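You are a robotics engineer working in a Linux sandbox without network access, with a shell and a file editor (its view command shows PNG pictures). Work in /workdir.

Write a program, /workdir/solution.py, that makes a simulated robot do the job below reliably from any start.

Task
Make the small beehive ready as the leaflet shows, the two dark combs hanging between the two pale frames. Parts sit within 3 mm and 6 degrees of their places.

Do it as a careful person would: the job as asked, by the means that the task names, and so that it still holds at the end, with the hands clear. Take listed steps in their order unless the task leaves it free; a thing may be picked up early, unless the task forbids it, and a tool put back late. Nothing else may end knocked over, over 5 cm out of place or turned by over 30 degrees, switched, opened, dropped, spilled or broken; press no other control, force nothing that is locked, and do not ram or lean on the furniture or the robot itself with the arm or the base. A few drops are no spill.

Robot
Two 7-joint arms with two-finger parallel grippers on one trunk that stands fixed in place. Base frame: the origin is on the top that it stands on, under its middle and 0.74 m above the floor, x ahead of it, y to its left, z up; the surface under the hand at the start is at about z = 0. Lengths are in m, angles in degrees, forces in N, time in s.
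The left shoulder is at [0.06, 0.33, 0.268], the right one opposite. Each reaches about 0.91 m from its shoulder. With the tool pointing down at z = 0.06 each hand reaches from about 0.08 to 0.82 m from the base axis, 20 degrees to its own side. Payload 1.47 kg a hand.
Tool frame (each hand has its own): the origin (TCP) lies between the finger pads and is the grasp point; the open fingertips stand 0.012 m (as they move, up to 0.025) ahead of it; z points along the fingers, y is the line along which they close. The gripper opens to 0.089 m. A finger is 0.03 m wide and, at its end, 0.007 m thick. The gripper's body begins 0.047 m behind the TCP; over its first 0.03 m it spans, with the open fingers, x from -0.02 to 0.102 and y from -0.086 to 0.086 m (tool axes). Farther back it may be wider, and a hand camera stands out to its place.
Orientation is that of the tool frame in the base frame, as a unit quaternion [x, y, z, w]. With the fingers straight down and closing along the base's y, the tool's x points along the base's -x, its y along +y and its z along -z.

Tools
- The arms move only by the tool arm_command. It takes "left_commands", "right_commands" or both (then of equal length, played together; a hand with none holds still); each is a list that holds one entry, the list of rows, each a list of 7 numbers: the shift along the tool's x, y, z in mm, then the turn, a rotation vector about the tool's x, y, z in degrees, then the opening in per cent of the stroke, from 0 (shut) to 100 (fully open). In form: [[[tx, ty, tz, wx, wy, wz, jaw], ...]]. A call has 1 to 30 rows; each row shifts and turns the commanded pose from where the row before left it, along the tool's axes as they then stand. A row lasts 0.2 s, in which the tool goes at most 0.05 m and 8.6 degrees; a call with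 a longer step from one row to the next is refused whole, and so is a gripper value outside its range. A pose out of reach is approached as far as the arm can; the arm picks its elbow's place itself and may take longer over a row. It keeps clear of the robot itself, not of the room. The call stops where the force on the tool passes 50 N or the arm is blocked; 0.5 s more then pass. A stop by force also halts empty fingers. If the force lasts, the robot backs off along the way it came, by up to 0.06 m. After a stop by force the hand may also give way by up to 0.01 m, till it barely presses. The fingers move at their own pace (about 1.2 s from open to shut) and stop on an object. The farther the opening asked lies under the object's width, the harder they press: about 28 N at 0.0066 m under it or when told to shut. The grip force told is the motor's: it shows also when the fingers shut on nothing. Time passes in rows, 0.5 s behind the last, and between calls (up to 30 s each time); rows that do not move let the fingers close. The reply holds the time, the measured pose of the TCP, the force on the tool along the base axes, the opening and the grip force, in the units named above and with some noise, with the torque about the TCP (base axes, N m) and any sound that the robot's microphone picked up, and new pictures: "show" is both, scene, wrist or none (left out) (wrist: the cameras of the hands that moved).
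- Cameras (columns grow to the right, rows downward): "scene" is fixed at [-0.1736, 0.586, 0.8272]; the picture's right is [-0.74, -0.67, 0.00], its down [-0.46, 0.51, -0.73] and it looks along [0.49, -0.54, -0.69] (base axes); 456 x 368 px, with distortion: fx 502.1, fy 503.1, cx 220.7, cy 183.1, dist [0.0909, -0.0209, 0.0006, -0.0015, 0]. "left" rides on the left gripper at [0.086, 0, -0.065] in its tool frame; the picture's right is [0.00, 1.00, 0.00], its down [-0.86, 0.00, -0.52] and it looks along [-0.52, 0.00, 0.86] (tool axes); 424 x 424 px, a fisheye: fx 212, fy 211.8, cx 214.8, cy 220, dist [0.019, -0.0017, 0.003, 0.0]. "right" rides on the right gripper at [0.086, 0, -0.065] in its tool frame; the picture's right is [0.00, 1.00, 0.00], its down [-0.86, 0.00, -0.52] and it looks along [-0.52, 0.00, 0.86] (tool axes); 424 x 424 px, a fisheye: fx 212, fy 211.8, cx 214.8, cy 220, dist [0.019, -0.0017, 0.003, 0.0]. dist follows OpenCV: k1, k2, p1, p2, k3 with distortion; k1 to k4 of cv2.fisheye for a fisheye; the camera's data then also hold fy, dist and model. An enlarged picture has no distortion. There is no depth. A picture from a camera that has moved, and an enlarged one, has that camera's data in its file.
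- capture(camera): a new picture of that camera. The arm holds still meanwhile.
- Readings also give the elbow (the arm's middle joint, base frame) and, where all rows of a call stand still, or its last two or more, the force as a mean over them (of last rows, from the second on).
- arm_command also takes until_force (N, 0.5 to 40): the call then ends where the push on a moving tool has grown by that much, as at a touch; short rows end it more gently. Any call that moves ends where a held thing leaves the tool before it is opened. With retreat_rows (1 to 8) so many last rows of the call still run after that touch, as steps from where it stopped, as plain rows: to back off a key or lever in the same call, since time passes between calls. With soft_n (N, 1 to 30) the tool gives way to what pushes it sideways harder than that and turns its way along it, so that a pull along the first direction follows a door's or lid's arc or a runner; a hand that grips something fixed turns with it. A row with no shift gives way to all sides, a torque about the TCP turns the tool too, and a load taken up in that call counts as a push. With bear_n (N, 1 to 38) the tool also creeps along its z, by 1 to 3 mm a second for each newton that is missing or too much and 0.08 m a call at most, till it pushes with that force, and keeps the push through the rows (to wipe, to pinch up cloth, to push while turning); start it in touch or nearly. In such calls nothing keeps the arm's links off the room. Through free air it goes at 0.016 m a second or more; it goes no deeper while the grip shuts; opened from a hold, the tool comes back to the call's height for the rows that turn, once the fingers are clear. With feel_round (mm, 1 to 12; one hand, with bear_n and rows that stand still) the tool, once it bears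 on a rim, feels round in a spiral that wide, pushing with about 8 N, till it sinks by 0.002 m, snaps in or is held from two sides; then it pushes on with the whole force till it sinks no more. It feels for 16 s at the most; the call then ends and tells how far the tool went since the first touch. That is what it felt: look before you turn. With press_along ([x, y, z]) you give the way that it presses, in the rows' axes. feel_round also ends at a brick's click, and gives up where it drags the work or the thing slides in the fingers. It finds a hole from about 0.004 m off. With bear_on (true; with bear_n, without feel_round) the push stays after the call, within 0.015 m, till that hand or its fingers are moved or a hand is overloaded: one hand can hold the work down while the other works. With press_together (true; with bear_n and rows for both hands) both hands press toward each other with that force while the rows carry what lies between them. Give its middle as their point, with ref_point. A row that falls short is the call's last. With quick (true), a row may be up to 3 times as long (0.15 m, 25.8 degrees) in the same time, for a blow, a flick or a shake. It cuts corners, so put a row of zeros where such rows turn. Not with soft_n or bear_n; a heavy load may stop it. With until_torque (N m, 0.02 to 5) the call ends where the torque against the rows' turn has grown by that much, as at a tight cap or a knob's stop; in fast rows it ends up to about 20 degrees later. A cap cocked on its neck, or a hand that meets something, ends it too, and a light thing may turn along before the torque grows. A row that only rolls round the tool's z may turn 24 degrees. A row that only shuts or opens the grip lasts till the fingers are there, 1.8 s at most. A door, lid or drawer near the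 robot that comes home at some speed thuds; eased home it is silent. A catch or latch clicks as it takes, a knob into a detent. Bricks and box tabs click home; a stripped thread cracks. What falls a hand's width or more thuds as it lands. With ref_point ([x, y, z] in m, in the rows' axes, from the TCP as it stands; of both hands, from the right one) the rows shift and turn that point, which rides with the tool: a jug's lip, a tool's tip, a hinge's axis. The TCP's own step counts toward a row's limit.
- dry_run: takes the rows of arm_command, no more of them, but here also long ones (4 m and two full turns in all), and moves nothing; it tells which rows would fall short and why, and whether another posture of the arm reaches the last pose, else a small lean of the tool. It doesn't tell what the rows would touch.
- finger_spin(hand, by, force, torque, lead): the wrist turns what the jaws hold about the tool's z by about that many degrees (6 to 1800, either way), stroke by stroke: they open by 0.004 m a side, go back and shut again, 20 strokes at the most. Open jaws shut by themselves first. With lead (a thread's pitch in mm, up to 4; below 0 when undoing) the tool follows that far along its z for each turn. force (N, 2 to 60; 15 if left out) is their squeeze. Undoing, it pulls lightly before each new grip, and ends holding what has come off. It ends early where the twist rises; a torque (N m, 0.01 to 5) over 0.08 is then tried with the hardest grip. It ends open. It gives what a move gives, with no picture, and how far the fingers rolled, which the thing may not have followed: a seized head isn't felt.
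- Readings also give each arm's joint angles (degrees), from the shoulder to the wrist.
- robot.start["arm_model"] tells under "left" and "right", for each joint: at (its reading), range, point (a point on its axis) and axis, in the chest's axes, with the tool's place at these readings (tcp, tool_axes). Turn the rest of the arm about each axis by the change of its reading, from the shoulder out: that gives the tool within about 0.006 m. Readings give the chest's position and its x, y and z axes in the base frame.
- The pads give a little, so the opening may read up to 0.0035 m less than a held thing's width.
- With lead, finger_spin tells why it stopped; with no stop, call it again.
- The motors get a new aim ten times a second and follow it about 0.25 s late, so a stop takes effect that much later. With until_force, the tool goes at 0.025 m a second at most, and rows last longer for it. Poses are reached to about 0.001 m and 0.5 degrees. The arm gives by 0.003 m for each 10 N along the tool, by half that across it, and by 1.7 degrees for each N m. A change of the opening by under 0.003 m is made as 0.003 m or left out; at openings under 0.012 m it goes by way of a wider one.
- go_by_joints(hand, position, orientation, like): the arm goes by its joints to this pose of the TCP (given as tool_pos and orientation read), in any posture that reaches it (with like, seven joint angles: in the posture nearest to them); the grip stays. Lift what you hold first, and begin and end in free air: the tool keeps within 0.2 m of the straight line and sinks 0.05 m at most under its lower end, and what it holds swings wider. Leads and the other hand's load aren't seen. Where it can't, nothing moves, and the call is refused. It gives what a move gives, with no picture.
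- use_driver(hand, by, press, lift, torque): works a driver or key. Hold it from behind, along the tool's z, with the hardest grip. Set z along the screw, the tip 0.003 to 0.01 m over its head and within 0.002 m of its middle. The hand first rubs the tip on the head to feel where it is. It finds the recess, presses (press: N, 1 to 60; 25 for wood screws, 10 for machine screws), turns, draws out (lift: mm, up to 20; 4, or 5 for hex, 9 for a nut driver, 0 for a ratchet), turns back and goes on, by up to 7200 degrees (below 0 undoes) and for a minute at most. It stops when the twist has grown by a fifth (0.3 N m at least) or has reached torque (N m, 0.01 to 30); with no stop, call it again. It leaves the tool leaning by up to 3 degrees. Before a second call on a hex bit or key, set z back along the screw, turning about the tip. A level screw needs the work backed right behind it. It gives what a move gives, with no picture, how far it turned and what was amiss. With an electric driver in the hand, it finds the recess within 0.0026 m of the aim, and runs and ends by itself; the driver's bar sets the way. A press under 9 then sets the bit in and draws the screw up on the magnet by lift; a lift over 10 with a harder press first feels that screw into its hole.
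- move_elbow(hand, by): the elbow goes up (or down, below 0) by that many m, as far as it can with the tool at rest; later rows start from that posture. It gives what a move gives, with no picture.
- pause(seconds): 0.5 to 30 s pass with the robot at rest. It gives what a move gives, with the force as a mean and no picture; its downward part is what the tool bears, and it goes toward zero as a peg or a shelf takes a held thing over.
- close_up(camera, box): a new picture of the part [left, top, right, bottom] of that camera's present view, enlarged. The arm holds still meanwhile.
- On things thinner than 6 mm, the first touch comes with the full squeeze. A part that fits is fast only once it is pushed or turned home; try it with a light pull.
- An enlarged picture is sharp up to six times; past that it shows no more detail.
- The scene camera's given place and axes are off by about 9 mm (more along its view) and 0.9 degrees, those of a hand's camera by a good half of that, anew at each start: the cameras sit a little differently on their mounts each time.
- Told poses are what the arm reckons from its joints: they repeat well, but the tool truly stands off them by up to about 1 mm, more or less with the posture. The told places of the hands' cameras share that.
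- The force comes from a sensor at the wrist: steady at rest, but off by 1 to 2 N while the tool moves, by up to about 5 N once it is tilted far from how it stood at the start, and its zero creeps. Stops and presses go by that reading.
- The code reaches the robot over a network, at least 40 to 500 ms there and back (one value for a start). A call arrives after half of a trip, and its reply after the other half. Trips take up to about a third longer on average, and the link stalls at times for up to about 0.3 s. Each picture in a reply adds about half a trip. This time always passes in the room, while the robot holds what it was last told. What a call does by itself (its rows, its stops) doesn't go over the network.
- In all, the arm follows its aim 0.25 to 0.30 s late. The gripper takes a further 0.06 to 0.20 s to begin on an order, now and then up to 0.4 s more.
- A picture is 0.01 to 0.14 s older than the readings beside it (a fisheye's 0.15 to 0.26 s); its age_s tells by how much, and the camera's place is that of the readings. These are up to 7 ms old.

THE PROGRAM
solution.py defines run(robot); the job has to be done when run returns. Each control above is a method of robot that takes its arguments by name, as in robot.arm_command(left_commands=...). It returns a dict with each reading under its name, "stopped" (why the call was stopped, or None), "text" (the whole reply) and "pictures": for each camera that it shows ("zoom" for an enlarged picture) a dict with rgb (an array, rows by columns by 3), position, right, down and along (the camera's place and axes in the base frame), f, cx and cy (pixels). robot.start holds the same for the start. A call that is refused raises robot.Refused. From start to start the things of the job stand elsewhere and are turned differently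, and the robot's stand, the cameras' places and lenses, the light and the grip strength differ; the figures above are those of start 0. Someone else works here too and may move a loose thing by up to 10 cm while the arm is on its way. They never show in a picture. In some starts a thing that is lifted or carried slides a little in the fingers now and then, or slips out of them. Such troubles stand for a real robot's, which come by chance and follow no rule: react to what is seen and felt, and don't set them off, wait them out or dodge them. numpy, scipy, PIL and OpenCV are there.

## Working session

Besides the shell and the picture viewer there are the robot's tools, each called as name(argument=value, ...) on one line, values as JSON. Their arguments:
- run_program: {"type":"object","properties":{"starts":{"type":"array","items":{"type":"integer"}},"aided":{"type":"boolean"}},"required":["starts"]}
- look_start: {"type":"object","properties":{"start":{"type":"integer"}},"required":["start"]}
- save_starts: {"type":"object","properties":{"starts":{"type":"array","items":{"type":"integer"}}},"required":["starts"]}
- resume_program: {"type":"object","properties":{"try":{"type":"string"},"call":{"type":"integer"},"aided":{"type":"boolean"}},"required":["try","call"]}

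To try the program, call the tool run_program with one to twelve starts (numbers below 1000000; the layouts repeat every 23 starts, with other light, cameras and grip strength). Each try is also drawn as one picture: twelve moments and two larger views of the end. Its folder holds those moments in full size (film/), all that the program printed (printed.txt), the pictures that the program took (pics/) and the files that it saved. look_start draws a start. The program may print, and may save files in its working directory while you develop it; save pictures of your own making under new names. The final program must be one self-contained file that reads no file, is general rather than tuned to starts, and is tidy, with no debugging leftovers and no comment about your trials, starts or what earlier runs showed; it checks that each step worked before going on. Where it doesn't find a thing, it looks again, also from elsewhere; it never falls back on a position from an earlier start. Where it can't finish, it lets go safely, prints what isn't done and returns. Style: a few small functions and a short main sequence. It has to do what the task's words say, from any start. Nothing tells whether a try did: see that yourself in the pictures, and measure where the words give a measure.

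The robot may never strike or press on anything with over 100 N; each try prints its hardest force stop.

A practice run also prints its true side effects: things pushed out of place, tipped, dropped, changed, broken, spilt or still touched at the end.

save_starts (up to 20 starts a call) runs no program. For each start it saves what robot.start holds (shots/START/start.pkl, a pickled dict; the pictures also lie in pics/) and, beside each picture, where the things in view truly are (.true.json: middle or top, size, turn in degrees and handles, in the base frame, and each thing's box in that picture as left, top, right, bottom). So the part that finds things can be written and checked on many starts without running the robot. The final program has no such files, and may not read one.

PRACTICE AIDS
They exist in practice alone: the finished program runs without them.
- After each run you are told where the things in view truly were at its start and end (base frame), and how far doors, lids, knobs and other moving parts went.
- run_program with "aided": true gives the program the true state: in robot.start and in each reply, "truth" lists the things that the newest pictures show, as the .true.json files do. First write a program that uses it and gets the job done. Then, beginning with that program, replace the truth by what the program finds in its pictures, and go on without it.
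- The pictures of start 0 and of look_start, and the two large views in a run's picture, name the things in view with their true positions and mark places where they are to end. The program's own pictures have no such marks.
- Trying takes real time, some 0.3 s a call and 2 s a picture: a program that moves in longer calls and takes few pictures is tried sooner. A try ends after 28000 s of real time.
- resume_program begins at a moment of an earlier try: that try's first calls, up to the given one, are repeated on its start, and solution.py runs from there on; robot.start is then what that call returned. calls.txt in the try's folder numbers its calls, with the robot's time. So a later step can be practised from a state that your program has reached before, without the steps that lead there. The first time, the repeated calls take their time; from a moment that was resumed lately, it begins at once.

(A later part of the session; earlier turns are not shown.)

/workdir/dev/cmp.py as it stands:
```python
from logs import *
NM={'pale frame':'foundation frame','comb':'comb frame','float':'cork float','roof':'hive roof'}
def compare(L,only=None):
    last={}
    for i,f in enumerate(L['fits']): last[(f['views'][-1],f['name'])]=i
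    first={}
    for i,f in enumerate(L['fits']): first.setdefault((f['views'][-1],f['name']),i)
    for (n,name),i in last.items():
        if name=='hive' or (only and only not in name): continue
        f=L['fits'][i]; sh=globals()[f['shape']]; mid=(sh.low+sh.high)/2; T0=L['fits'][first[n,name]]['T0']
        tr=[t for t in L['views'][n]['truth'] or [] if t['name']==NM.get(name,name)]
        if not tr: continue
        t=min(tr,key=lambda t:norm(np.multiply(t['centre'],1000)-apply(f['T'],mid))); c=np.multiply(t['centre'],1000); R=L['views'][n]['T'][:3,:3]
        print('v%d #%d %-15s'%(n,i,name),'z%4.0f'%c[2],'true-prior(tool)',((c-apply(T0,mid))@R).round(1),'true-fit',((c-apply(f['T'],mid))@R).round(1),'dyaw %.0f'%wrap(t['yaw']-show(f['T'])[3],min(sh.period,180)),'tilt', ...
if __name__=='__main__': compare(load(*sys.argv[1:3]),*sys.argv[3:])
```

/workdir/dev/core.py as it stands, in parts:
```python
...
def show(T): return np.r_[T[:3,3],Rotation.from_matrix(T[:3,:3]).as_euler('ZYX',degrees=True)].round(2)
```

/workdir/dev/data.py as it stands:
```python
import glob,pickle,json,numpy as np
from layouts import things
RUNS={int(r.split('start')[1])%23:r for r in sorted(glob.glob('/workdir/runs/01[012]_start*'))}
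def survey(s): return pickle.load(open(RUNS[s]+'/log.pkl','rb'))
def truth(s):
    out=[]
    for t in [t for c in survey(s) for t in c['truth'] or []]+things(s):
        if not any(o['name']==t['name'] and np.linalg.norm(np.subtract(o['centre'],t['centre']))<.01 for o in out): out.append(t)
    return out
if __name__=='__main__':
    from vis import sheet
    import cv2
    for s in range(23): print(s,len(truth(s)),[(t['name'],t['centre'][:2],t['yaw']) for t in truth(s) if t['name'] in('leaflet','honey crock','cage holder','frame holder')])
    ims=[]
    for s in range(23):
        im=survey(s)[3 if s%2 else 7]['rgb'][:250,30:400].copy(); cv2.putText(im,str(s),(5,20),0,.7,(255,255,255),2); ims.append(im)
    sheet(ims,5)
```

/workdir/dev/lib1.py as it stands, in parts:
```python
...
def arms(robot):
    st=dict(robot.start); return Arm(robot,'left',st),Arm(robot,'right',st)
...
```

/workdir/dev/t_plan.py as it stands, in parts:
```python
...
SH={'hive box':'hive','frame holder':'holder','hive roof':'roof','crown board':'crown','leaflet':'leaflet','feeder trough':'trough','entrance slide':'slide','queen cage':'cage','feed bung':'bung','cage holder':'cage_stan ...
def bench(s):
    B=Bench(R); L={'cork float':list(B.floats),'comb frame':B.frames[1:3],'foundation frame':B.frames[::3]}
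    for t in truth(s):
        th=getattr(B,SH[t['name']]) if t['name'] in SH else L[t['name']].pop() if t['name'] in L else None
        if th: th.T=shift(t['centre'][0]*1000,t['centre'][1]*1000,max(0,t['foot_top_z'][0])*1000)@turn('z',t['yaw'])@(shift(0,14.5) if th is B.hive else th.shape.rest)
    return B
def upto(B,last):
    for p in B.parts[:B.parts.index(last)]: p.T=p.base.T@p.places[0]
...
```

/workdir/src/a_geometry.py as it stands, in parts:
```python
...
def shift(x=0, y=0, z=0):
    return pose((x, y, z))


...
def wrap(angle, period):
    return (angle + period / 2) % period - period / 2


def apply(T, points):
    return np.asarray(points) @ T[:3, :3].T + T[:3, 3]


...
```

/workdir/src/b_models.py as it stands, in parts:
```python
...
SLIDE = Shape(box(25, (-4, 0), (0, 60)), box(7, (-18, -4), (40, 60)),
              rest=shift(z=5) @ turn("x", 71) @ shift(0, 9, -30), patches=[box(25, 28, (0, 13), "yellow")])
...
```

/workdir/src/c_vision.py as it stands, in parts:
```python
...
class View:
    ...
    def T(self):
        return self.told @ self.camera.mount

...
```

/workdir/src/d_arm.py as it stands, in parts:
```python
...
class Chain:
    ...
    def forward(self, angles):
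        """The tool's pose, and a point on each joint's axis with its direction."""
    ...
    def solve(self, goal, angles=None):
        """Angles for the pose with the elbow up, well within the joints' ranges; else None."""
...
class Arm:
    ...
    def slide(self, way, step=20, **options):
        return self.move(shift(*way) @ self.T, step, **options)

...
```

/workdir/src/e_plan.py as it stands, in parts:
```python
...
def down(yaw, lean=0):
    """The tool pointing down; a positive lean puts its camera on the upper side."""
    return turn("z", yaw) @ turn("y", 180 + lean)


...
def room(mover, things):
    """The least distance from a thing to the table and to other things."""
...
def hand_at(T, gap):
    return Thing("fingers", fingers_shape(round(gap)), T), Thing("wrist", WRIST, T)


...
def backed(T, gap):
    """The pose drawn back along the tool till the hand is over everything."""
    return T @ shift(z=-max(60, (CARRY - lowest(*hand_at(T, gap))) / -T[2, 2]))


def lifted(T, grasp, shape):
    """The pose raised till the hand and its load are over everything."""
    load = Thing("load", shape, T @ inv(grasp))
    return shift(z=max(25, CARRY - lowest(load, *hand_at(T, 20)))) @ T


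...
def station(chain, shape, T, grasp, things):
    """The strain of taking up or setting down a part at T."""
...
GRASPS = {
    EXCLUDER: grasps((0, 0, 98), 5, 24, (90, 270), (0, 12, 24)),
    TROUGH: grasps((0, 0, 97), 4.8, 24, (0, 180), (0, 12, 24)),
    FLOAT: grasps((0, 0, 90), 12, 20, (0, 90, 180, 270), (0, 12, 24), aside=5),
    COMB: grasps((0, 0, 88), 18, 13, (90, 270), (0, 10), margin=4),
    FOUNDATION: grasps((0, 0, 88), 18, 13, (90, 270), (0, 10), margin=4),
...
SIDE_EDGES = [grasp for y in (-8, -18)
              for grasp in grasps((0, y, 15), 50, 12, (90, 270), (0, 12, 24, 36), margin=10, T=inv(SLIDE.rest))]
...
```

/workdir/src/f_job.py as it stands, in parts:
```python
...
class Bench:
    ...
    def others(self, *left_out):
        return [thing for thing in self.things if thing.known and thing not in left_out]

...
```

View /workdir/pics/a.png

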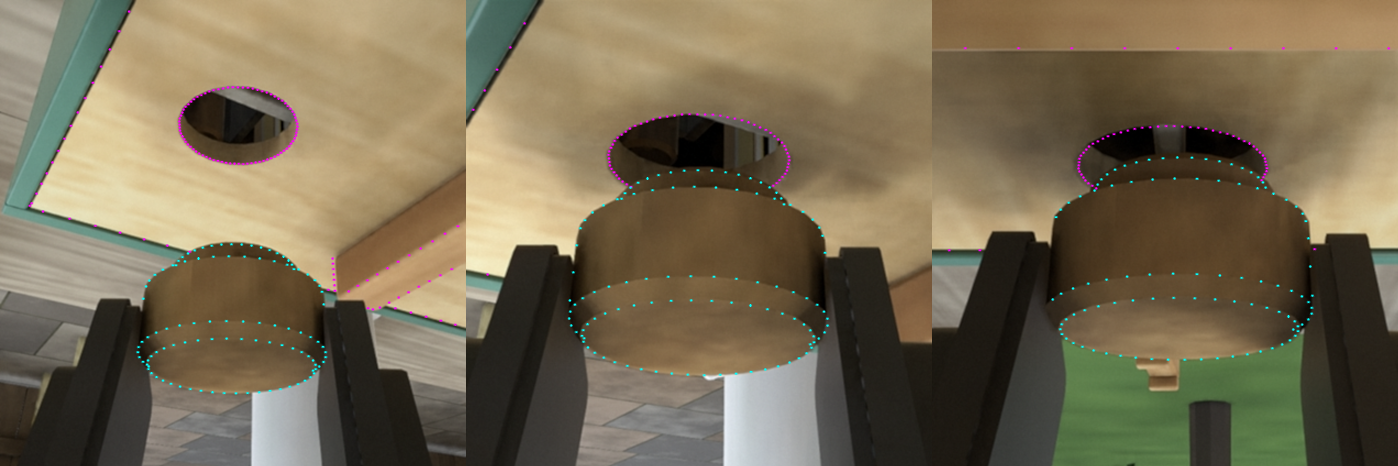

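```bash
cd /workdir/dev; OMP_NUM_THREADS=1 python3 cmp.py 20 5 | grep -E "crown|bung|cage" | awk 'NR<16 || NR%12==0' | cut -c1-150
```

```text
v60 #207 crown board     z  12 true-prior(tool) [-1.  -0.6 -0.5] true-fit [-1.  -0.7 -0.8] dyaw -0 tilt 0 share 0.73
v60 #215 queen cage      z  35 true-prior(tool) [-1.2 -1.6 -0.8] true-fit [-1.4 -1.6 -0.9] dyaw 5 tilt 0 share 0.63
v60 #219 feed bung       z  10 true-prior(tool) [-1.5 -0.8  1.2] true-fit [-1.6 -1.   1.2] dyaw 7 tilt 0 share 0.83
v72 #241 crown board     z  12 true-prior(tool) [-1.  -0.7 -0.7] true-fit [-1.2 -0.6 -0.4] dyaw -0 tilt 0 share 0.74
v72 #249 queen cage      z  35 true-prior(tool) [-1.4 -1.7 -0.9] true-fit [-1.4 -1.3 -0.5] dyaw 5 tilt 0 share 0.64
v72 #253 feed bung       z  10 true-prior(tool) [-1.6 -1.   1.3] true-fit [-1.8 -0.9  1.6] dyaw 7 tilt 0 share 0.84
v90 #309 crown board     z  12 true-prior(tool) [-1.2 -0.6 -0.4] true-fit [-0.9 -0.6 -0.9] dyaw -0 tilt 0 share 0.73
v90 #317 queen cage      z  35 true-prior(tool) [-1.4 -1.3 -0.7] true-fit [-1.5 -1.6 -0.9] dyaw 6 tilt 0 share 0.64
v90 #321 feed bung       z  10 true-prior(tool) [-1.8 -0.9  1.5] true-fit [-1.5 -0.8  1. ] dyaw 8 tilt 0 share 0.83
v102 #343 crown board     z  12 true-prior(tool) [-0.9 -0.6 -0.8] true-fit [-0.9 -0.5 -0.9] dyaw -0 tilt 0 share 0.73
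v102 #351 queen cage      z  35 true-prior(tool) [-1.5 -1.6 -0.8] true-fit [-1.2 -1.5 -0.7] dyaw 5 tilt 0 share 0.63
v102 #355 feed bung       z  10 true-prior(tool) [-1.6 -0.9  1.2] true-fit [-1.5 -0.9  1.1] dyaw 7 tilt 0 share 0.82
v123 #468 crown board     z  12 true-prior(tool) [ 0.9  0.6 -0.8] true-fit [ 0.9  0.1 -0.4] dyaw -0 tilt 0 share 0.77
v124 #473 crown board     z  12 true-prior(tool) [ 0.9  0.1 -0.4] true-fit [ 0.8  0.2 -0.3] dyaw -0 tilt 0 share 0.75
v126 #485 crown board     z 167 true-prior(tool) [ 0.4 -0.4 -0.4] true-fit [-1.2 -0.9 -0.2] dyaw 1 tilt 0 share 0.71
v134 #531 crown board     z 124 true-prior(tool) [-2.2 -0.1  0.7] true-fit [-2.7 -0.2  1.1] dyaw 0 tilt 0 share 0.77
v140 #579 crown board     z 124 true-prior(tool) [-2.6 -0.1  1.2] true-fit [-2.9 -0.3  1.5] dyaw 0 tilt 0 share 0.70
v146 #627 crown board     z 124 true-prior(tool) [-2.9 -0.2  1.4] true-fit [-3.  -0.4  1.4] dyaw 0 tilt 0 share 0.66
v158 #683 crown board     z 124 true-prior(tool) [-3.4 -0.8  2. ] true-fit [-3.5 -0.8  1.9] dyaw -0 tilt 0 share 0.61
v164 #731 crown board     z 124 true-prior(tool) [-3.7 -0.8  2.1] true-fit [-3.4 -0.6  2.2] dyaw -0 tilt 0 share 0.63
v176 #787 crown board     z 124 true-prior(tool) [ 3.6  2.8 -0.7] true-fit [-2.2  1.   1.2] dyaw 1 tilt 0 share 0.83
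v182 #839 feed bung       z 123 true-prior(tool) [-0.   0.5  1.7] true-fit [-1.1  0.7  1.7] dyaw -8 tilt 0 share 0.67
```

```bash
cd /workdir; grep -nE " (98[6-9]|99[0-3])\.[0-9]" runs/020_start5/calls.txt | cut -c1-120; cat > solution.py <<'E'
import numpy as np
from scipy.spatial.transform import Rotation
def run(robot):
    r=robot.start
    R=Rotation.from_quat(r['right_orientation']).as_matrix()
    print(r['right_tool_pos'])
    r=robot.arm_command(right_commands=[[[0,0,0,0,0,0,0]]*2],bear_n=6,feel_round=6,press_along=(R.T@[0,0,-1]).tolist())
    print(r['text'][:900])
    r=robot.pause(seconds=1); print(r['right_tool_pos'],r['right_contact_force'],r['right_orientation'])
E
```

```text
632:632 986.7 s arm_command
633:633 987.7 s pause
634:634 987.8 s close_up
635:635 989.2 s arm_command
636:636 990.8 s arm_command
637:637 991.5 s arm_command
638:638 992.6 s arm_command
639:639 993.6 s arm_command
```

resume_program(try="020_start5", call=636, aided=true)

```text
start 5: the program ran to its end; ended at 996 s after 2 calls; force stops 0; side effects: hive bung is still touched; picture: runs/021_start5/film.png
truly, at the start (base frame, m): hive box middle [0.349, -0.192, 0.06], turned 91.0 degrees; foundation frame middle [0.294, 0.038, 0.062], turned -86.0 degrees; comb frame middle [0.288, 0.118, 0.062], turned -86.0 degrees; comb frame middle [0.297, -0.001, 0.062], turned -86.0 degrees; foundation frame middle [0.291, 0.078, 0.062], turned -86.0 degrees; queen excluder middle [0.284, 0.166, 0.061], turned -86.0 degrees; entrance slide middle [0.489, 0.157, 0.005], turned -71.0 degrees; feeder trough middle [0.415, 0.001, 0.049], turned -9.0 degrees; cork float middle [0.104, -0.042, 0.045], turned 49.0 degrees; cork float middle [0.382, 0.313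, 0.045], turned -97.0 degrees; crown board middle [0.273, -0.48, 0.012], turned -88.0 degrees; queen cage middle [0.32, -0.682, 0.035], turned 169.0 degrees; feed bung middle [0.151, -0.472, 0.01], turned 8.0 degrees; hive roof middle [0.448, -0.58, 0.029], turned -88.0 degrees; frame holder middle [0.289, 0.098, 0.051], turned -86.0 degrees; leaflet middle [0.615, -0.161, 0.133], turned -78.0 degrees
truly, at the end (base frame, m): hive box middle [0.349, -0.192, 0.06], turned 91.0 degrees; foundation frame middle [0.334, -0.277, 0.066], turned 91.0 degrees; comb frame middle [0.335, -0.241, 0.066], turned 91.0 degrees; comb frame middle [0.334, -0.205, 0.066], turned 90.0 degrees; foundation frame middle [0.333, -0.169, 0.066], turned -89.0 degrees; queen excluder middle [0.334, -0.145, 0.061], turned 91.0 degrees; entrance slide middle [0.413, -0.232, 0.042], turned 91.0 degrees; feeder trough middle [0.334, -0.112, 0.061], turned 90.0 degrees; cork float middle [0.309, -0.112, 0.061], turned 91.0 degrees; cork float middle [0.36, -0.113, 0.061], turned 1.0 degrees; crown board middle [0.334, -0.192, 0.124], turned 90.0 degrees; queen cage middle [0.32, -0.682, 0.035], turned 169.0 degrees; feed bung middle [0.334, -0.11, 0.123], turned 99.0 degrees; hive roof middle [0.448, -0.58, 0.029], turned -88.0 degrees; frame holder middle [0.289, 0.098, 0.051], turned -86.0 degrees; leaflet middle [0.615, -0.161, 0.133], turned -78.0 degrees
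[0.339, -0.1068, 0.1554]
clock: 994.0
left_tool_pos: [0.1506, 0.7995, 0.3997]
left_orientation: [1.0, -0.001, -0.001, -0.002]
left_contact_force: [-0.3, 0.1, -0.1]
left_mean force: [-0.21, 0.05, -0.06]
left_moment: [-0.02, -0.02, 0.03]
left_finger_gap: 0.0597
left_grasp_force: 0.0
left_joint angles: [-65.6, 1.8, -13.7, 86.7, 0.3, 91.4, -79.4]
left_elbow: [0.0731, 0.39, 0.559]
right_tool_pos: [0.3381, -0.1069, 0.15]
right_orientation: [0.943, 0.26, -0.199, 0.053]
right_contact_force: [0.3, 0.0, 0.9]
right_mean force: [-0.96, -0.63, 4.77]
right_moment: [-0.07, 0.12, 0.01]
right_finger_gap: 0.0355
right_grasp_force: 27.9
right_joint angles: [28.7, 3.3, 8.4, 125.0, 2.4, 75.4, 5.3]
right_elbow: [0.117, -0.2901, 0.558]
right joints allow a turn about the tool's z of: [170.0, -180.0]
the right tool went since the first touch: [-0.0004, -0.0003, -0.0052]
chest position: [-0.0002, 0.0001, 0.2681]
chest axes: [[1.0, 0.0, 
[0.3382, -0.1068, 0.15] [0.4, -0.1, 0.6] [0.943, 0.26, -0.199, 0.053]
```

```bash
cd /workdir/dev; cat core.py | head -40; cat > t_sl2.py <<'E'
from t_plan import *
def why(chain,T,grasp,things):
    tool=T@grasp.T
    if tool[2,2]>-.25: return 'flat'
    poses=tool, tool @ shift(z=-50), backed(tool, grasp.gap), lifted(tool, grasp.T, SLIDE)
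    a=None
    for i,P in enumerate(poses):
        a=chain.solve(P,a)
        if a is None: return 'ik%d'%i
    for k,lim in ((0,-1),(1,4)):
        r=min((room(hand_at(P,grasp.gap)[k],[t]),t.name.split()[-1],i) for i,P in enumerate(poses) for t in [*things,chain.neighbour])
        if r[0]<lim: return '%s:%s%d(%.0f)'%('fw'[k],r[1],r[2],r[0])
    return 'OK%.0f'%station(chain,SLIDE,T,grasp,things)
for s in map(int,sys.argv[1:]):
    B=bench(s); upto(B,B.slide); o=B.others(B.slide); G=B.hive.T@B.slide.places[0]
    print('==',s,'slide',show(B.slide.T)[:4],'goal',show(G)[:4])
    for a in B.arms:
        w=[why(a.chain,B.slide.T,g,o) for g in SIDE_EDGES[:14]]
        if set(w)-{'ik0'}: print(' give',a.name,*w)
        print(' take',a.name,*[why(a.chain,G,g,o) for g in GRASPS[SLIDE]])
E
OMP_NUM_THREADS=1 python3 t_sl2.py 4 6 7 15 17 20 21 22
```

```text
import glob,sys
for f in sorted(glob.glob('/workdir/src/[a-y]_*.py')): exec(compile(open(f).read(),f,'exec'))
np.set_printoptions(linewidth=200,suppress=True,precision=2)
from PIL import Image
def sheet(ims,cols,out='/workdir/pics/a.png'):
    ims=list(ims); h=max(i.shape[0] for i in ims); w=max(i.shape[1] for i in ims)
    W=np.zeros((h*((len(ims)+cols-1)//cols),w*min(cols,len(ims)),3),np.uint8)
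    for n,i in enumerate(ims): W[n//cols*h:n//cols*h+i.shape[0],n%cols*w:n%cols*w+i.shape[1]]=i
    Image.fromarray(W).save(out)
def overlay(v,things,k=1.5,others=()):
    im=cv2.resize(v.rgb,None,fx=k,fy=k,interpolation=cv2.INTER_CUBIC)
    for t,c in zip(things,[(255,0,255),(0,255,255),(0,0,255)]*9):
        for p in (Trace(t,v,[o for o in (*things,*others) if o is not t]).pixels+.5)*k-.5: cv2.circle(im,tuple((p*16).astype(int)),10,c,-1,cv2.LINE_AA,4)
    return im
def show(T): return np.r_[T[:3,3],Rotation.from_matrix(T[:3,:3]).as_euler('ZYX',degrees=True)].round(2)
== 4 slide [395.63 388.69   3.74 -62.  ] goal [224.62 195.69  11.5  -94.  ]
 give left ik1 ik1 f:holder0(-11) f:holder0(-2) OK53 OK34 ik0 OK37 OK10 OK25 f:holder0(-2) f:holder0(-11) ik1 ik1
 take left ik0 ik0 ik0 ik0 ik0 ik0 ik0 ik0
 give right f:arm2(-33) f:holder0(-16) ik3 ik0 ik0 ik0 ik0 ik0 ik0 ik0 ik0 ik3 f:holder0(-13) f:arm2(-27)
 take right w:arm0(-18) w:arm0(2) f:arm2(-20) f:arm2(-13) f:arm2(-46) f:arm2(-41) f:arm2(-64) f:arm2(-64)
== 6 slide [156.75 420.04   3.74  57.  ] goal [ 173.09  139.19   11.5  -103.  ]
 give left f:holder0(-24) ik0 ik0 ik0 ik0 ik0 ik0 ik0 ik0 ik0 ik0 ik0 ik0 f:holder0(-23)
 take left ik0 ik0 ik0 ik0 ik0 ik0 ik0 ik0
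 give right f:arm3(-25) f:arm3(-36) ik2 ik0 ik0 ik0 ik0 ik0 ik0 ik0 ik0 ik2 f:arm3(-36) f:arm3(-25)
 take right OK29 OK29 f:arm2(-5) f:arm2(-3) f:arm2(-22) f:arm2(-22) f:arm2(-32) f:arm2(-32)
== 7 slide [ 176.18  440.78    3.74 -176.  ] goal [ 337.48  263.22   11.5  -164.  ]
 give left f:holder0(-13) f:holder0(-15) f:holder0(-14) ik0 ik0 ik0 ik0 ik0 ik0 ik0 ik0 f:holder0(-14) f:holder0(-15) f:holder0(-13)
 take left OK13 OK13 OK26 OK13 OK37 OK12 OK37 OK31
 give right ik0 ik0 ik0 ik0 ik0 ik3 f:arm2(-89) f:arm2(-89) ik3 ik0 ik0 ik0 ik0 ik0
 take right OK14 OK14 ik1 ik1 ik0 ik0 ik0 ik0
== 15 slide [248.18 324.73   3.74 -85.  ] goal [ 212.18 -191.53   11.5   -10.  ]
 give left ik0 ik0 ik0 ik0 ik0 ik0 ik0 OK37 OK20 ik0 ik0 ik0 ik0 ik0
 take left w:arm0(-18) w:arm0(-4) f:arm2(-27) f:arm2(-20) f:arm2(-49) f:arm2(-46) ik1 ik1
 give right f:arm2(-114) f:arm2(-109) f:arm2(-71) f:arm3(-15) w:arm3(-78) ik1 ik0 ik0 ik1 w:arm3(-18) f:arm3(-5) f:arm2(-61) f:arm2(-113) f:arm2(-121)
 take right ik0 ik0 ik0 ik0 ik0 ik0 ik0 ik0
== 17 slide [ 157.94  159.74    3.74 -138.  ] goal [ 171.7 -213.    11.5  -90. ]
 give left ik0 ik0 ik0 ik0 ik0 ik0 ik0 w:holder0(3) w:holder1(4) ik0 ik0 ik0 ik0 ik0
 take left f:arm1(-41) f:arm1(-39) f:arm2(-63) f:arm2(-63) f:arm2(-76) f:arm2(-76) f:arm2(-77) f:arm2(-77)
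 give right ik2 f:arm2(-111) f:arm2(-66) f:arm2(-10) w:arm3(-68) w:arm3(-44) w:arm3(-18) w:holder0(3) w:holder1(4) w:arm3(-9) w:arm1(-32) f:arm2(-56) f:arm2(-113) ik2
 take right ik0 ik0 ik0 ik0 ik0 ik0 ik0 ik0
== 20 slide [256.63 213.69   3.74 -62.  ] goal [ 251.01 -101.11   11.5  -171.  ]
 give left f:holder0(-5) ik0 ik0 ik0 f:holder0(-5) f:holder0(-6) f:holder0(-6) f:holder0(-6) f:holder0(-6) f:holder0(-5) ik0 ik0 ik0 f:holder0(-5)
 take left OK14 OK6 OK28 OK3 w:holder0(-2) OK1 w:holder0(-3) OK25
 give right f:arm3(-19) f:arm2(-18) f:arm2(-19) f:holder0(-6) f:holder0(-5) f:holder0(-6) ik2 ik2 f:holder0(-6) f:holder0(-5) f:holder0(-6) f:arm2(-19) f:arm2(-18) f:arm3(-19)
 take right OK6 OK6 OK21 OK5 w:holder0(-2) OK5 w:holder0(-3) OK28
== 21 slide [496.28 516.87   3.74 154.  ] goal [398.5  251.32  11.5  161.  ]
 give left ik2 OK10 OK10 OK18 OK37 f:holder0(-4) f:holder0(-6) f:holder0(-6) f:holder0(-4) OK51 OK35 OK25 OK15 ik2
 take left OK6 OK6 OK15 OK3 w:holder0(3) OK1 w:holder0(3) OK0
 take right ik3 ik3 ik0 ik0 ik0 ik0 ik0 ik0
== 22 slide [153.7  267.     3.74  90.  ] goal [255.34 237.08  11.5  -88.  ]
 give left f:hive1(-14) f:hive1(-10) ik0 ik0 ik0 ik0 ik0 ik0 ik0 ik0 ik0 ik0 ik0 ik0
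 take left ik0 ik0 ik0 ik0 ik0 ik0 ik0 ik0
 give right ik2 f:hive1(-10) f:arm3(-10) f:arm1(-18) f:arm2(-73) f:arm2(-116) f:arm2(-113) f:arm2(-107) f:arm2(-117) f:arm2(-83) f:arm2(-28) f:arm3(-12) f:arm3(-9) ik2
 take right w:arm0(-31) OK41 f:arm2(-18) f:arm2(-9) f:arm2(-52) f:arm2(-44) f:arm2(-77) f:arm2(-73)
```

```bash
cd /workdir/dev; cat > t_ik2.py <<'E'
from t_plan import *
B=bench(6); c=B.arms[0].chain
print(np.degrees(c.limits).T)
T,P,A=c.forward(np.zeros(7)); print(P.round(),A.round(2),T[:3,3])
lim=c.limits.copy(); c.limits=lim*3
for s in (6,7,22,15):
    B=bench(s); 
    for g in SIDE_EDGES[:14:1]:
        a=c.solve(B.slide.T@g.T); print(s,show(B.slide.T@g.T).round(),None if a is None else np.degrees(a).round()) if s==6 else 0
E
OMP_NUM_THREADS=1 python3 t_ik2.py; cat ../runs/019_start5/printed.txt | head -60; cat ../runs/018_start5/printed.txt | head -30
```

```text
[[-175. -116. -175.   -3. -175.  -95. -175.]
 [ 175.  118.  175.  181.  175.  178.  175.]]
[[  60.  330.  268.]
 [  60.  330.  268.]
 [  60.  330.  561.]
 [ 113.  330.  561.]
 [  35.  330.  904.]
 [  35.  330.  904.]
 [ -41.  330. 1001.]] [[ 0.  0. -1.]
 [ 0.  1.  0.]
 [-0.  0. -1.]
 [-0.  1.  0.]
 [-0.  0. -1.]
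 [-0.  1.  0.]
 [-0.  0. -1.]] [ -41.09  329.97 1150.45]
6 [201. 391.  30. -33.  36. 180.] [  0.  -9.   0. 168. -23.  54. -14.]
6 [197. 394.  30. -33.  24. 180.] [ -7. -23.   0. 177. -21.  47. -23.]
6 [194. 396.  28. -33.  12. 180.] [-17. -39.   0. 186. -14.  41. -38.]
6 [190. 399.  26. -33.   0. 180.] [-28. -58.  -0. 195.  -0.  44. -61.]
6 [186. 401.  28. -33. -12. 180.] [-47. -90.   0. 201.  13.  67. -85.]
6 [182. 404.  30. -33. -24. 180.] [ -66.  -70.    0.  198.   28.   59. -115.]
6 [179. 406.  30. -33. -36. 180.] [ -79.  -37.   -0.  189.   43.   52. -147.]
6 [ 179.  406.   30.  147.   36. -180.] [-79. -37.  -0. 189.  43.  52.  33.]
6 [182. 404.  30. 147.  24. 180.] [-66. -70.   0. 198.  28.  59.  65.]
6 [ 186.  401.   28.  147.   12. -180.] [-47. -90.   0. 201.  13.  67.  95.]
6 [ 190.  399.   26.  147.    0. -180.] [-28. -58.   0. 195.  -0.  44. 119.]
6 [ 194.  396.   28.  147.  -12. -180.] [-17. -39.   0. 186. -14.  41. 142.]
6 [197. 394.  30. 147. -24. 180.] [ -7. -23.   0. 177. -21.  47. 157.]
6 [ 201.  391.   30.  147.  -36. -180.] [  0.  -9.   0. 168. -23.  54. 166.]
left (150, 620, 400) [-69. -32.  -2. 117.] 180oa 180oa 180oa 300is | 170oa 170oa 190oa 190oa | 170oa 180oa 200oa 240oa
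left (150, 800, 400) [-69.   2. -11.  86.] 180oa 180oa 180oa 300is | 150oa 160oa 160oa 170oa | 150rb 140oa 180oa 190oa
left (130, 930, 380) [-77.  35. -13.  43.] 170oa 190oa 190oa 300is | 140oa 150oa 160oa 140oa | 150rb 140oa 170oa 130oa
right (150, 620, 400) [-69. -32.  -2. 118.] 180oa 180oa 180oa 160oa | 170oa 170oa 190oa 190oa | 170oa 180oa 200oa 240oa
right (150, 800, 400) [-69.   2. -10.  86.] 180oa 180oa 180oa 190oa | 150oa 160oa 160oa 170oa | 140rb 140oa 170oa 190oa
right (130, 930, 380) [-77.  35. -13.  43.] 170oa 190oa 190oa 190oa | 140oa 150oa 160oa 140oa | 140rb 140oa 170oa 120oa
[ 65.7  25.8   0.1  57.4  -0.2  96.8 -38.7]
left hand would fall short: row 8, 9, 10, 11, 12, 13, 14, 15, 16, 17 (row 8: the arm would meet the other arm; short by 0.019 m and 0.0 degrees; another posture of the arm reaches the last pose)
left hand would fall short: row 9, 10, 11, 12, 13, 14, 15, 16, 17 (row 9: the arm would meet the other arm; short by 0.023 m and 0.0 degrees; another posture of the arm reaches the last pose)
left hand would fall short: row 1 (row 1: the arm is stretched; short by 0.007 m and 0.0 degrees; another posture of the arm reaches the last pose)
clock: 19.1
left_tool_pos: [0.2372, -0.2456, 0.2597]
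left_orientation: [-0.611, 0.792, 0.001, -0.001]
left_contact_force: [0.0, -0.1, 0.1]
left_moment: [0.01, -0.01, 0.0]
left_finger_gap: 0.0196
left_grasp_force: 0.0
left_joint angles: [70.3, 26.0, 3.4, 77.0, -1.3, 77.1, -31.1]
left_elbow: [0.1159, 0.1643, 0.508]
left hand out of reach, approached as far as the arm can: row 13 (row 13: the arm would meet the other arm; short by 0.01 m and 0.0 degrees)
right_tool_pos: [0.1505, -0.6204, 0.3995]
right_orientation: [1.0, 0.002, 0.002, 0.0]
right_contact_force: [-0.3, 0.3, 0.2]
right_moment: [-0.05, -0.04, 0.01]
right_finger_gap: 0.0887
right_grasp_force: 0.0
right_joint angles: [-69.2, -31.6, -2.4, 117.6, -1.1, 93.9, -71.6]
right_elbow: [0.0191, -0.2289, 0.5453]
left joints allow a turn about the tool's z of: [20.0, 0.0]
chest position: [-0.0002, 0.0001, 0.2681]
chest axes: [[1.0, 0.0, 0.0],
```

```bash
cd /workdir/dev; grep -h "find hive\|find full\|find leaf" ../runs/020_*/log.txt | sed 's/  */ /g' | cut -c1-40 | tr '\n' ';'; echo; cat > t_ik3.py <<'E'
from t_plan import *
B=bench(6)
for a in B.arms:
  c=a.chain; lim=c.limits.copy(); c.limits=lim*3
  for yaw in (0,):
    G=shift(190,400*a.side,26)@down(yaw)
    wrist=apply(G,(0,0,-250))-c.shoulder; bearing,y=np.arctan2(wrist[1],wrist[0]),np.arctan2(-G[0,1],G[1,1]); roll=(bearing-y)%(2*np.pi)-np.pi
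    for j2,sw,ov in ((0,0,3.1),(0,.5,2.5),(0,-.5,2.5),(.3,.5,2.5),(.3,-.5,2.5),(-.3,.5,2.5),(-.3,-.5,2.5)):
        s=np.array([c.side*bearing-sw,j2,sw,2.7,ov,-.7,wrap(c.side*roll-ov,2*np.pi)]); r=c.solve(G,s)
        r2=None if r is None else c.solve(shift(z=170)@G,r)
        print(a.name,j2,sw,ov,*[None if q is None else np.degrees(q).round() for q in (r,r2)])
from data import truth
for s in range(23): print(s,[(t['name'],t['centre'][:2]) for t in truth(s) if t['name'] not in SH and 'frame' not in t['name'] and 'float' not in t['name'] and abs(t['centre'][1])<.85],end=' ')
E
OMP_NUM_THREADS=1 python3 t_ik3.py
```

```text
 61.5 find hive share 0.52 [ 233.3 118.2; 61.5 find leaflet share 0.67 [662.6 350; 109.9 find full holder share 0.60 [254.; 50.0 find hive share 0.60 [ 347.8 -227.; 50.0 find leaflet share 0.66 [ 689.3 -1; 94.3 find full holder share 0.69 [195.4; 53.8 find hive share 0.57 [ 310.8 -249.; 53.8 find leaflet share 0.68 [ 588.8 -2; 96.9 find full holder share 0.71 [218.4; 52.1 find hive share 0.64 [ 344.9 -230.; 52.1 find leaflet share 0.69 [ 672.1 -1; 94.4 find full holder share 0.70 [210. ; 53.5 find hive share 0.57 [ 330.4 -189.; 53.5 find leaflet share 0.75 [ 611. -16; 96.5 find full holder share 0.69 [289. ; 50.8 find hive share 0.52 [276.9 -10.9 ; 50.8 find leaflet share 0.55 [641.2 97.; 94.9 find full holder share 0.71 [ 304.;
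left 0 0 3.1 [-28.  -5.  -0. 164. 180. -21. -28.] [-28. -32.  -0. 152. 180. -61. -28.]
left 0 0.5 2.5 [-59.  -6.  27. 164. 187. -21. -38.] [-73. -39.  26. 153. 198. -64. -60.]
left 0 -0.5 2.5 [  5.  -6. -29. 164. 172. -21. -17.] [ 19. -40. -27. 153. 161. -65.   6.]
left 0.3 0.5 2.5 [-60.  -6.  28. 164. 187. -21. -39.] [-74. -39.  26. 153. 198. -64. -61.]
left 0.3 -0.5 2.5 [  4.  -6. -29. 164. 173. -21. -18.] [ 18. -40. -27. 153. 161. -65.   5.]
left -0.3 0.5 2.5 [-57.  -5.  26. 164. 186. -21. -37.] [-70. -38.  25. 153. 197. -64. -58.]
left -0.3 -0.5 2.5 [  6.  -6. -30. 164. 172. -21. -17.] [ 21. -41. -28. 153. 160. -65.   7.]
right 0 0 3.1 [-28.  -5.  -0. 164. 180. -21. -28.] [-28. -32.  -0. 152. 180. -61. -28.]
right 0 0.5 2.5 [-59.  -6.  27. 164. 187. -21. -38.] [-73. -39.  26. 153. 198. -64. -60.]
right 0 -0.5 2.5 [  5.  -6. -29. 164. 172. -21. -17.] [ 19. -40. -27. 153. 161. -65.   6.]
right 0.3 0.5 2.5 [-60.  -6.  28. 164. 187. -21. -39.] [-74. -39.  26. 153. 198. -64. -61.]
right 0.3 -0.5 2.5 [  4.  -6. -29. 164. 172. -21. -17.] [ 18. -40. -27. 153. 161. -65.   5.]
right -0.3 0.5 2.5 [-57.  -5.  26. 164. 187. -21. -38.] [-70. -38.  24. 153. 197. -64. -58.]
right -0.3 -0.5 2.5 [  6.  -6. -30. 164. 172. -21. -17.] [ 21. -41. -28. 153. 160. -65.   7.]
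0 [] 1 [] 2 [] 3 [] 4 [('honey crock', [0.63, -0.3])] 5 [] 6 [] 7 [('honey crock', [0.68, -0.25])] 8 [] 9 [] 10 [] 11 [] 12 [] 13 [] 14 [] 15 [] 16 [] 17 [] 18 [] 19 [] 20 [] 21 [] 22 [] 
```

```bash
cd /workdir/dev; cat > t_ik3.py <<'E'
from t_plan import *
B=bench(6)
def solve(self, goal, angles, weights):
        for it in range(40):
            T, points, axes = self.forward(angles)
            miss = np.r_[(goal - T)[:3, 3] / 300, Rotation.from_matrix(goal[:3, :3] @ T[:3, :3].T).as_rotvec()]
            if abs(miss).max() < 0.002: return angles,it
            slopes = np.r_[np.cross(axes, T[:3, 3] - points).T / 300, axes.T] * weights
            step = weights * (slopes.T @ np.linalg.solve(slopes @ slopes.T + 1e-3 * np.eye(6), miss))
            angles = angles + step * min(1, 0.5 / abs(step).max())
        return None,0
c=B.arms[0].chain
for xy in ((190,400),(160,380),(230,420)):
    G=shift(*xy,26)@down(0)
    wrist=apply(G,(0,0,-250))-c.shoulder; bearing,y=np.arctan2(wrist[1],wrist[0]),np.arctan2(-G[0,1],G[1,1]); roll=(bearing-y)%(2*np.pi)-np.pi
    for ov in (1.6,2.1,2.6):
      for sw in (-1.5,1.5):
        s=np.array([c.side*bearing-sw,.3,sw,2.8,ov,-.5,wrap(c.side*roll-ov,2*np.pi)]); W=np.array([1,1,1,1,0,1,1]); r,it=solve(c,G,s,W)
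        if r is None: print(xy,ov,sw,None); continue
        r2,_=solve(c,shift(z=170)@G,r,W); r3,_=solve(c,shift(z=170)@G,r,np.ones(7))
        print(xy,ov,sw,it,*[None if q is None else np.degrees(q).round().astype(int) for q in (r,r2,r3)],c.forward(r)[1][3].round())
E
OMP_NUM_THREADS=1 python3 t_ik3.py
```

```text
(190, 400) 1.6 -1.5 7 [ 74 -90 -88 177  92 -90  71] None [  91  -93  -40  163  139 -106   80] [ 29. 626. 268.]
(190, 400) 1.6 1.5 5 [-106   90   92  177   92  -90   71] None [ -89   93  140  163  139 -106   80] [ 29. 626. 268.]
(190, 400) 2.1 -1.5 5 [ 63 -34 -69 172 120 -37  51] None [ 50 -57 -39 156 147 -76  35] [ 36. 484. 522.]
(190, 400) 2.1 1.5 3 [-117   34  111  172  120  -37   51] None [-130   57  141  156  147  -76   35] [ 36. 485. 521.]
(190, 400) 2.6 -1.5 5 [ 45 -14 -59 166 149 -24  15] [ 46 -54 -38 156 149 -74  31] [ 27 -43 -31 154 158 -67  13] [ 60. 394. 559.]
(190, 400) 2.6 1.5 3 [-135   14  120  166  149  -24   15] [-134   54  142  156  149  -74   31] [-153   43  149  154  158  -67   13] [ 60. 394. 559.]
(160, 380) 1.6 -1.5 7 [ 74 -92 -89 184  92 -92  79] None [  98  -94  -30  168  149 -105   91] [ 32. 626. 257.]
(160, 380) 1.6 1.5 5 [-105   92   92  184   92  -92   79] None [ -82   94  150  168  149 -105   91] [ 33. 626. 258.]
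(160, 380) 2.1 -1.5 6 [ 60 -40 -60 180 120 -40  61] None [ 53 -64 -32 162 151 -80  44] [ 16. 500. 509.]
(160, 380) 2.1 1.5 4 [-120   40  120  180  120  -40   61] None [-127   64  148  162  151  -80   44] [ 16. 500. 509.]
(160, 380) 2.6 -1.5 7 [ 32 -19 -40 174 149 -24  22] [ 63 -70 -33 163 149 -84  54] [ 27 -51 -24 159 160 -70  18] [ 30. 389. 558.]
(160, 380) 2.6 1.5 4 [-148   19  139  174  149  -24   22] [-117   70  147  163  149  -84   54] [-153   51  156  159  160  -70   18] [ 30. 389. 558.]
(230, 420) 1.6 -1.5 6 [ 77 -89 -89 167  92 -89  64] None [  86  -87  -49  155  129 -103   67] [ 45. 627. 275.]
(230, 420) 1.6 1.5 4 [-103   89   92  167   92  -89   65] None [ -94   87  131  155  129 -103   67] [ 46. 627. 275.]
(230, 420) 2.1 -1.5 5 [ 73 -32 -83 163 120 -38  45] None [ 52 -48 -48 149 145 -72  28] [ 67. 489. 520.]
(230, 420) 2.1 1.5 3 [-107   32   97  163  120  -38   45] None [-128   48  132  149  145  -72   28] [ 66. 489. 520.]
(230, 420) 2.6 -1.5 4 [ 75 -13 -92 157 149 -25  12] [ 45 -42 -45 148 149 -68  20] [ 29 -33 -38 146 158 -63   6] [ 94. 408. 554.]
(230, 420) 2.6 1.5 2 [-106   13   89  157  149  -25   12] [-135   42  135  148  149  -68   20] [-151   33  141  146  158  -63    6] [ 93. 407. 554.]
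```

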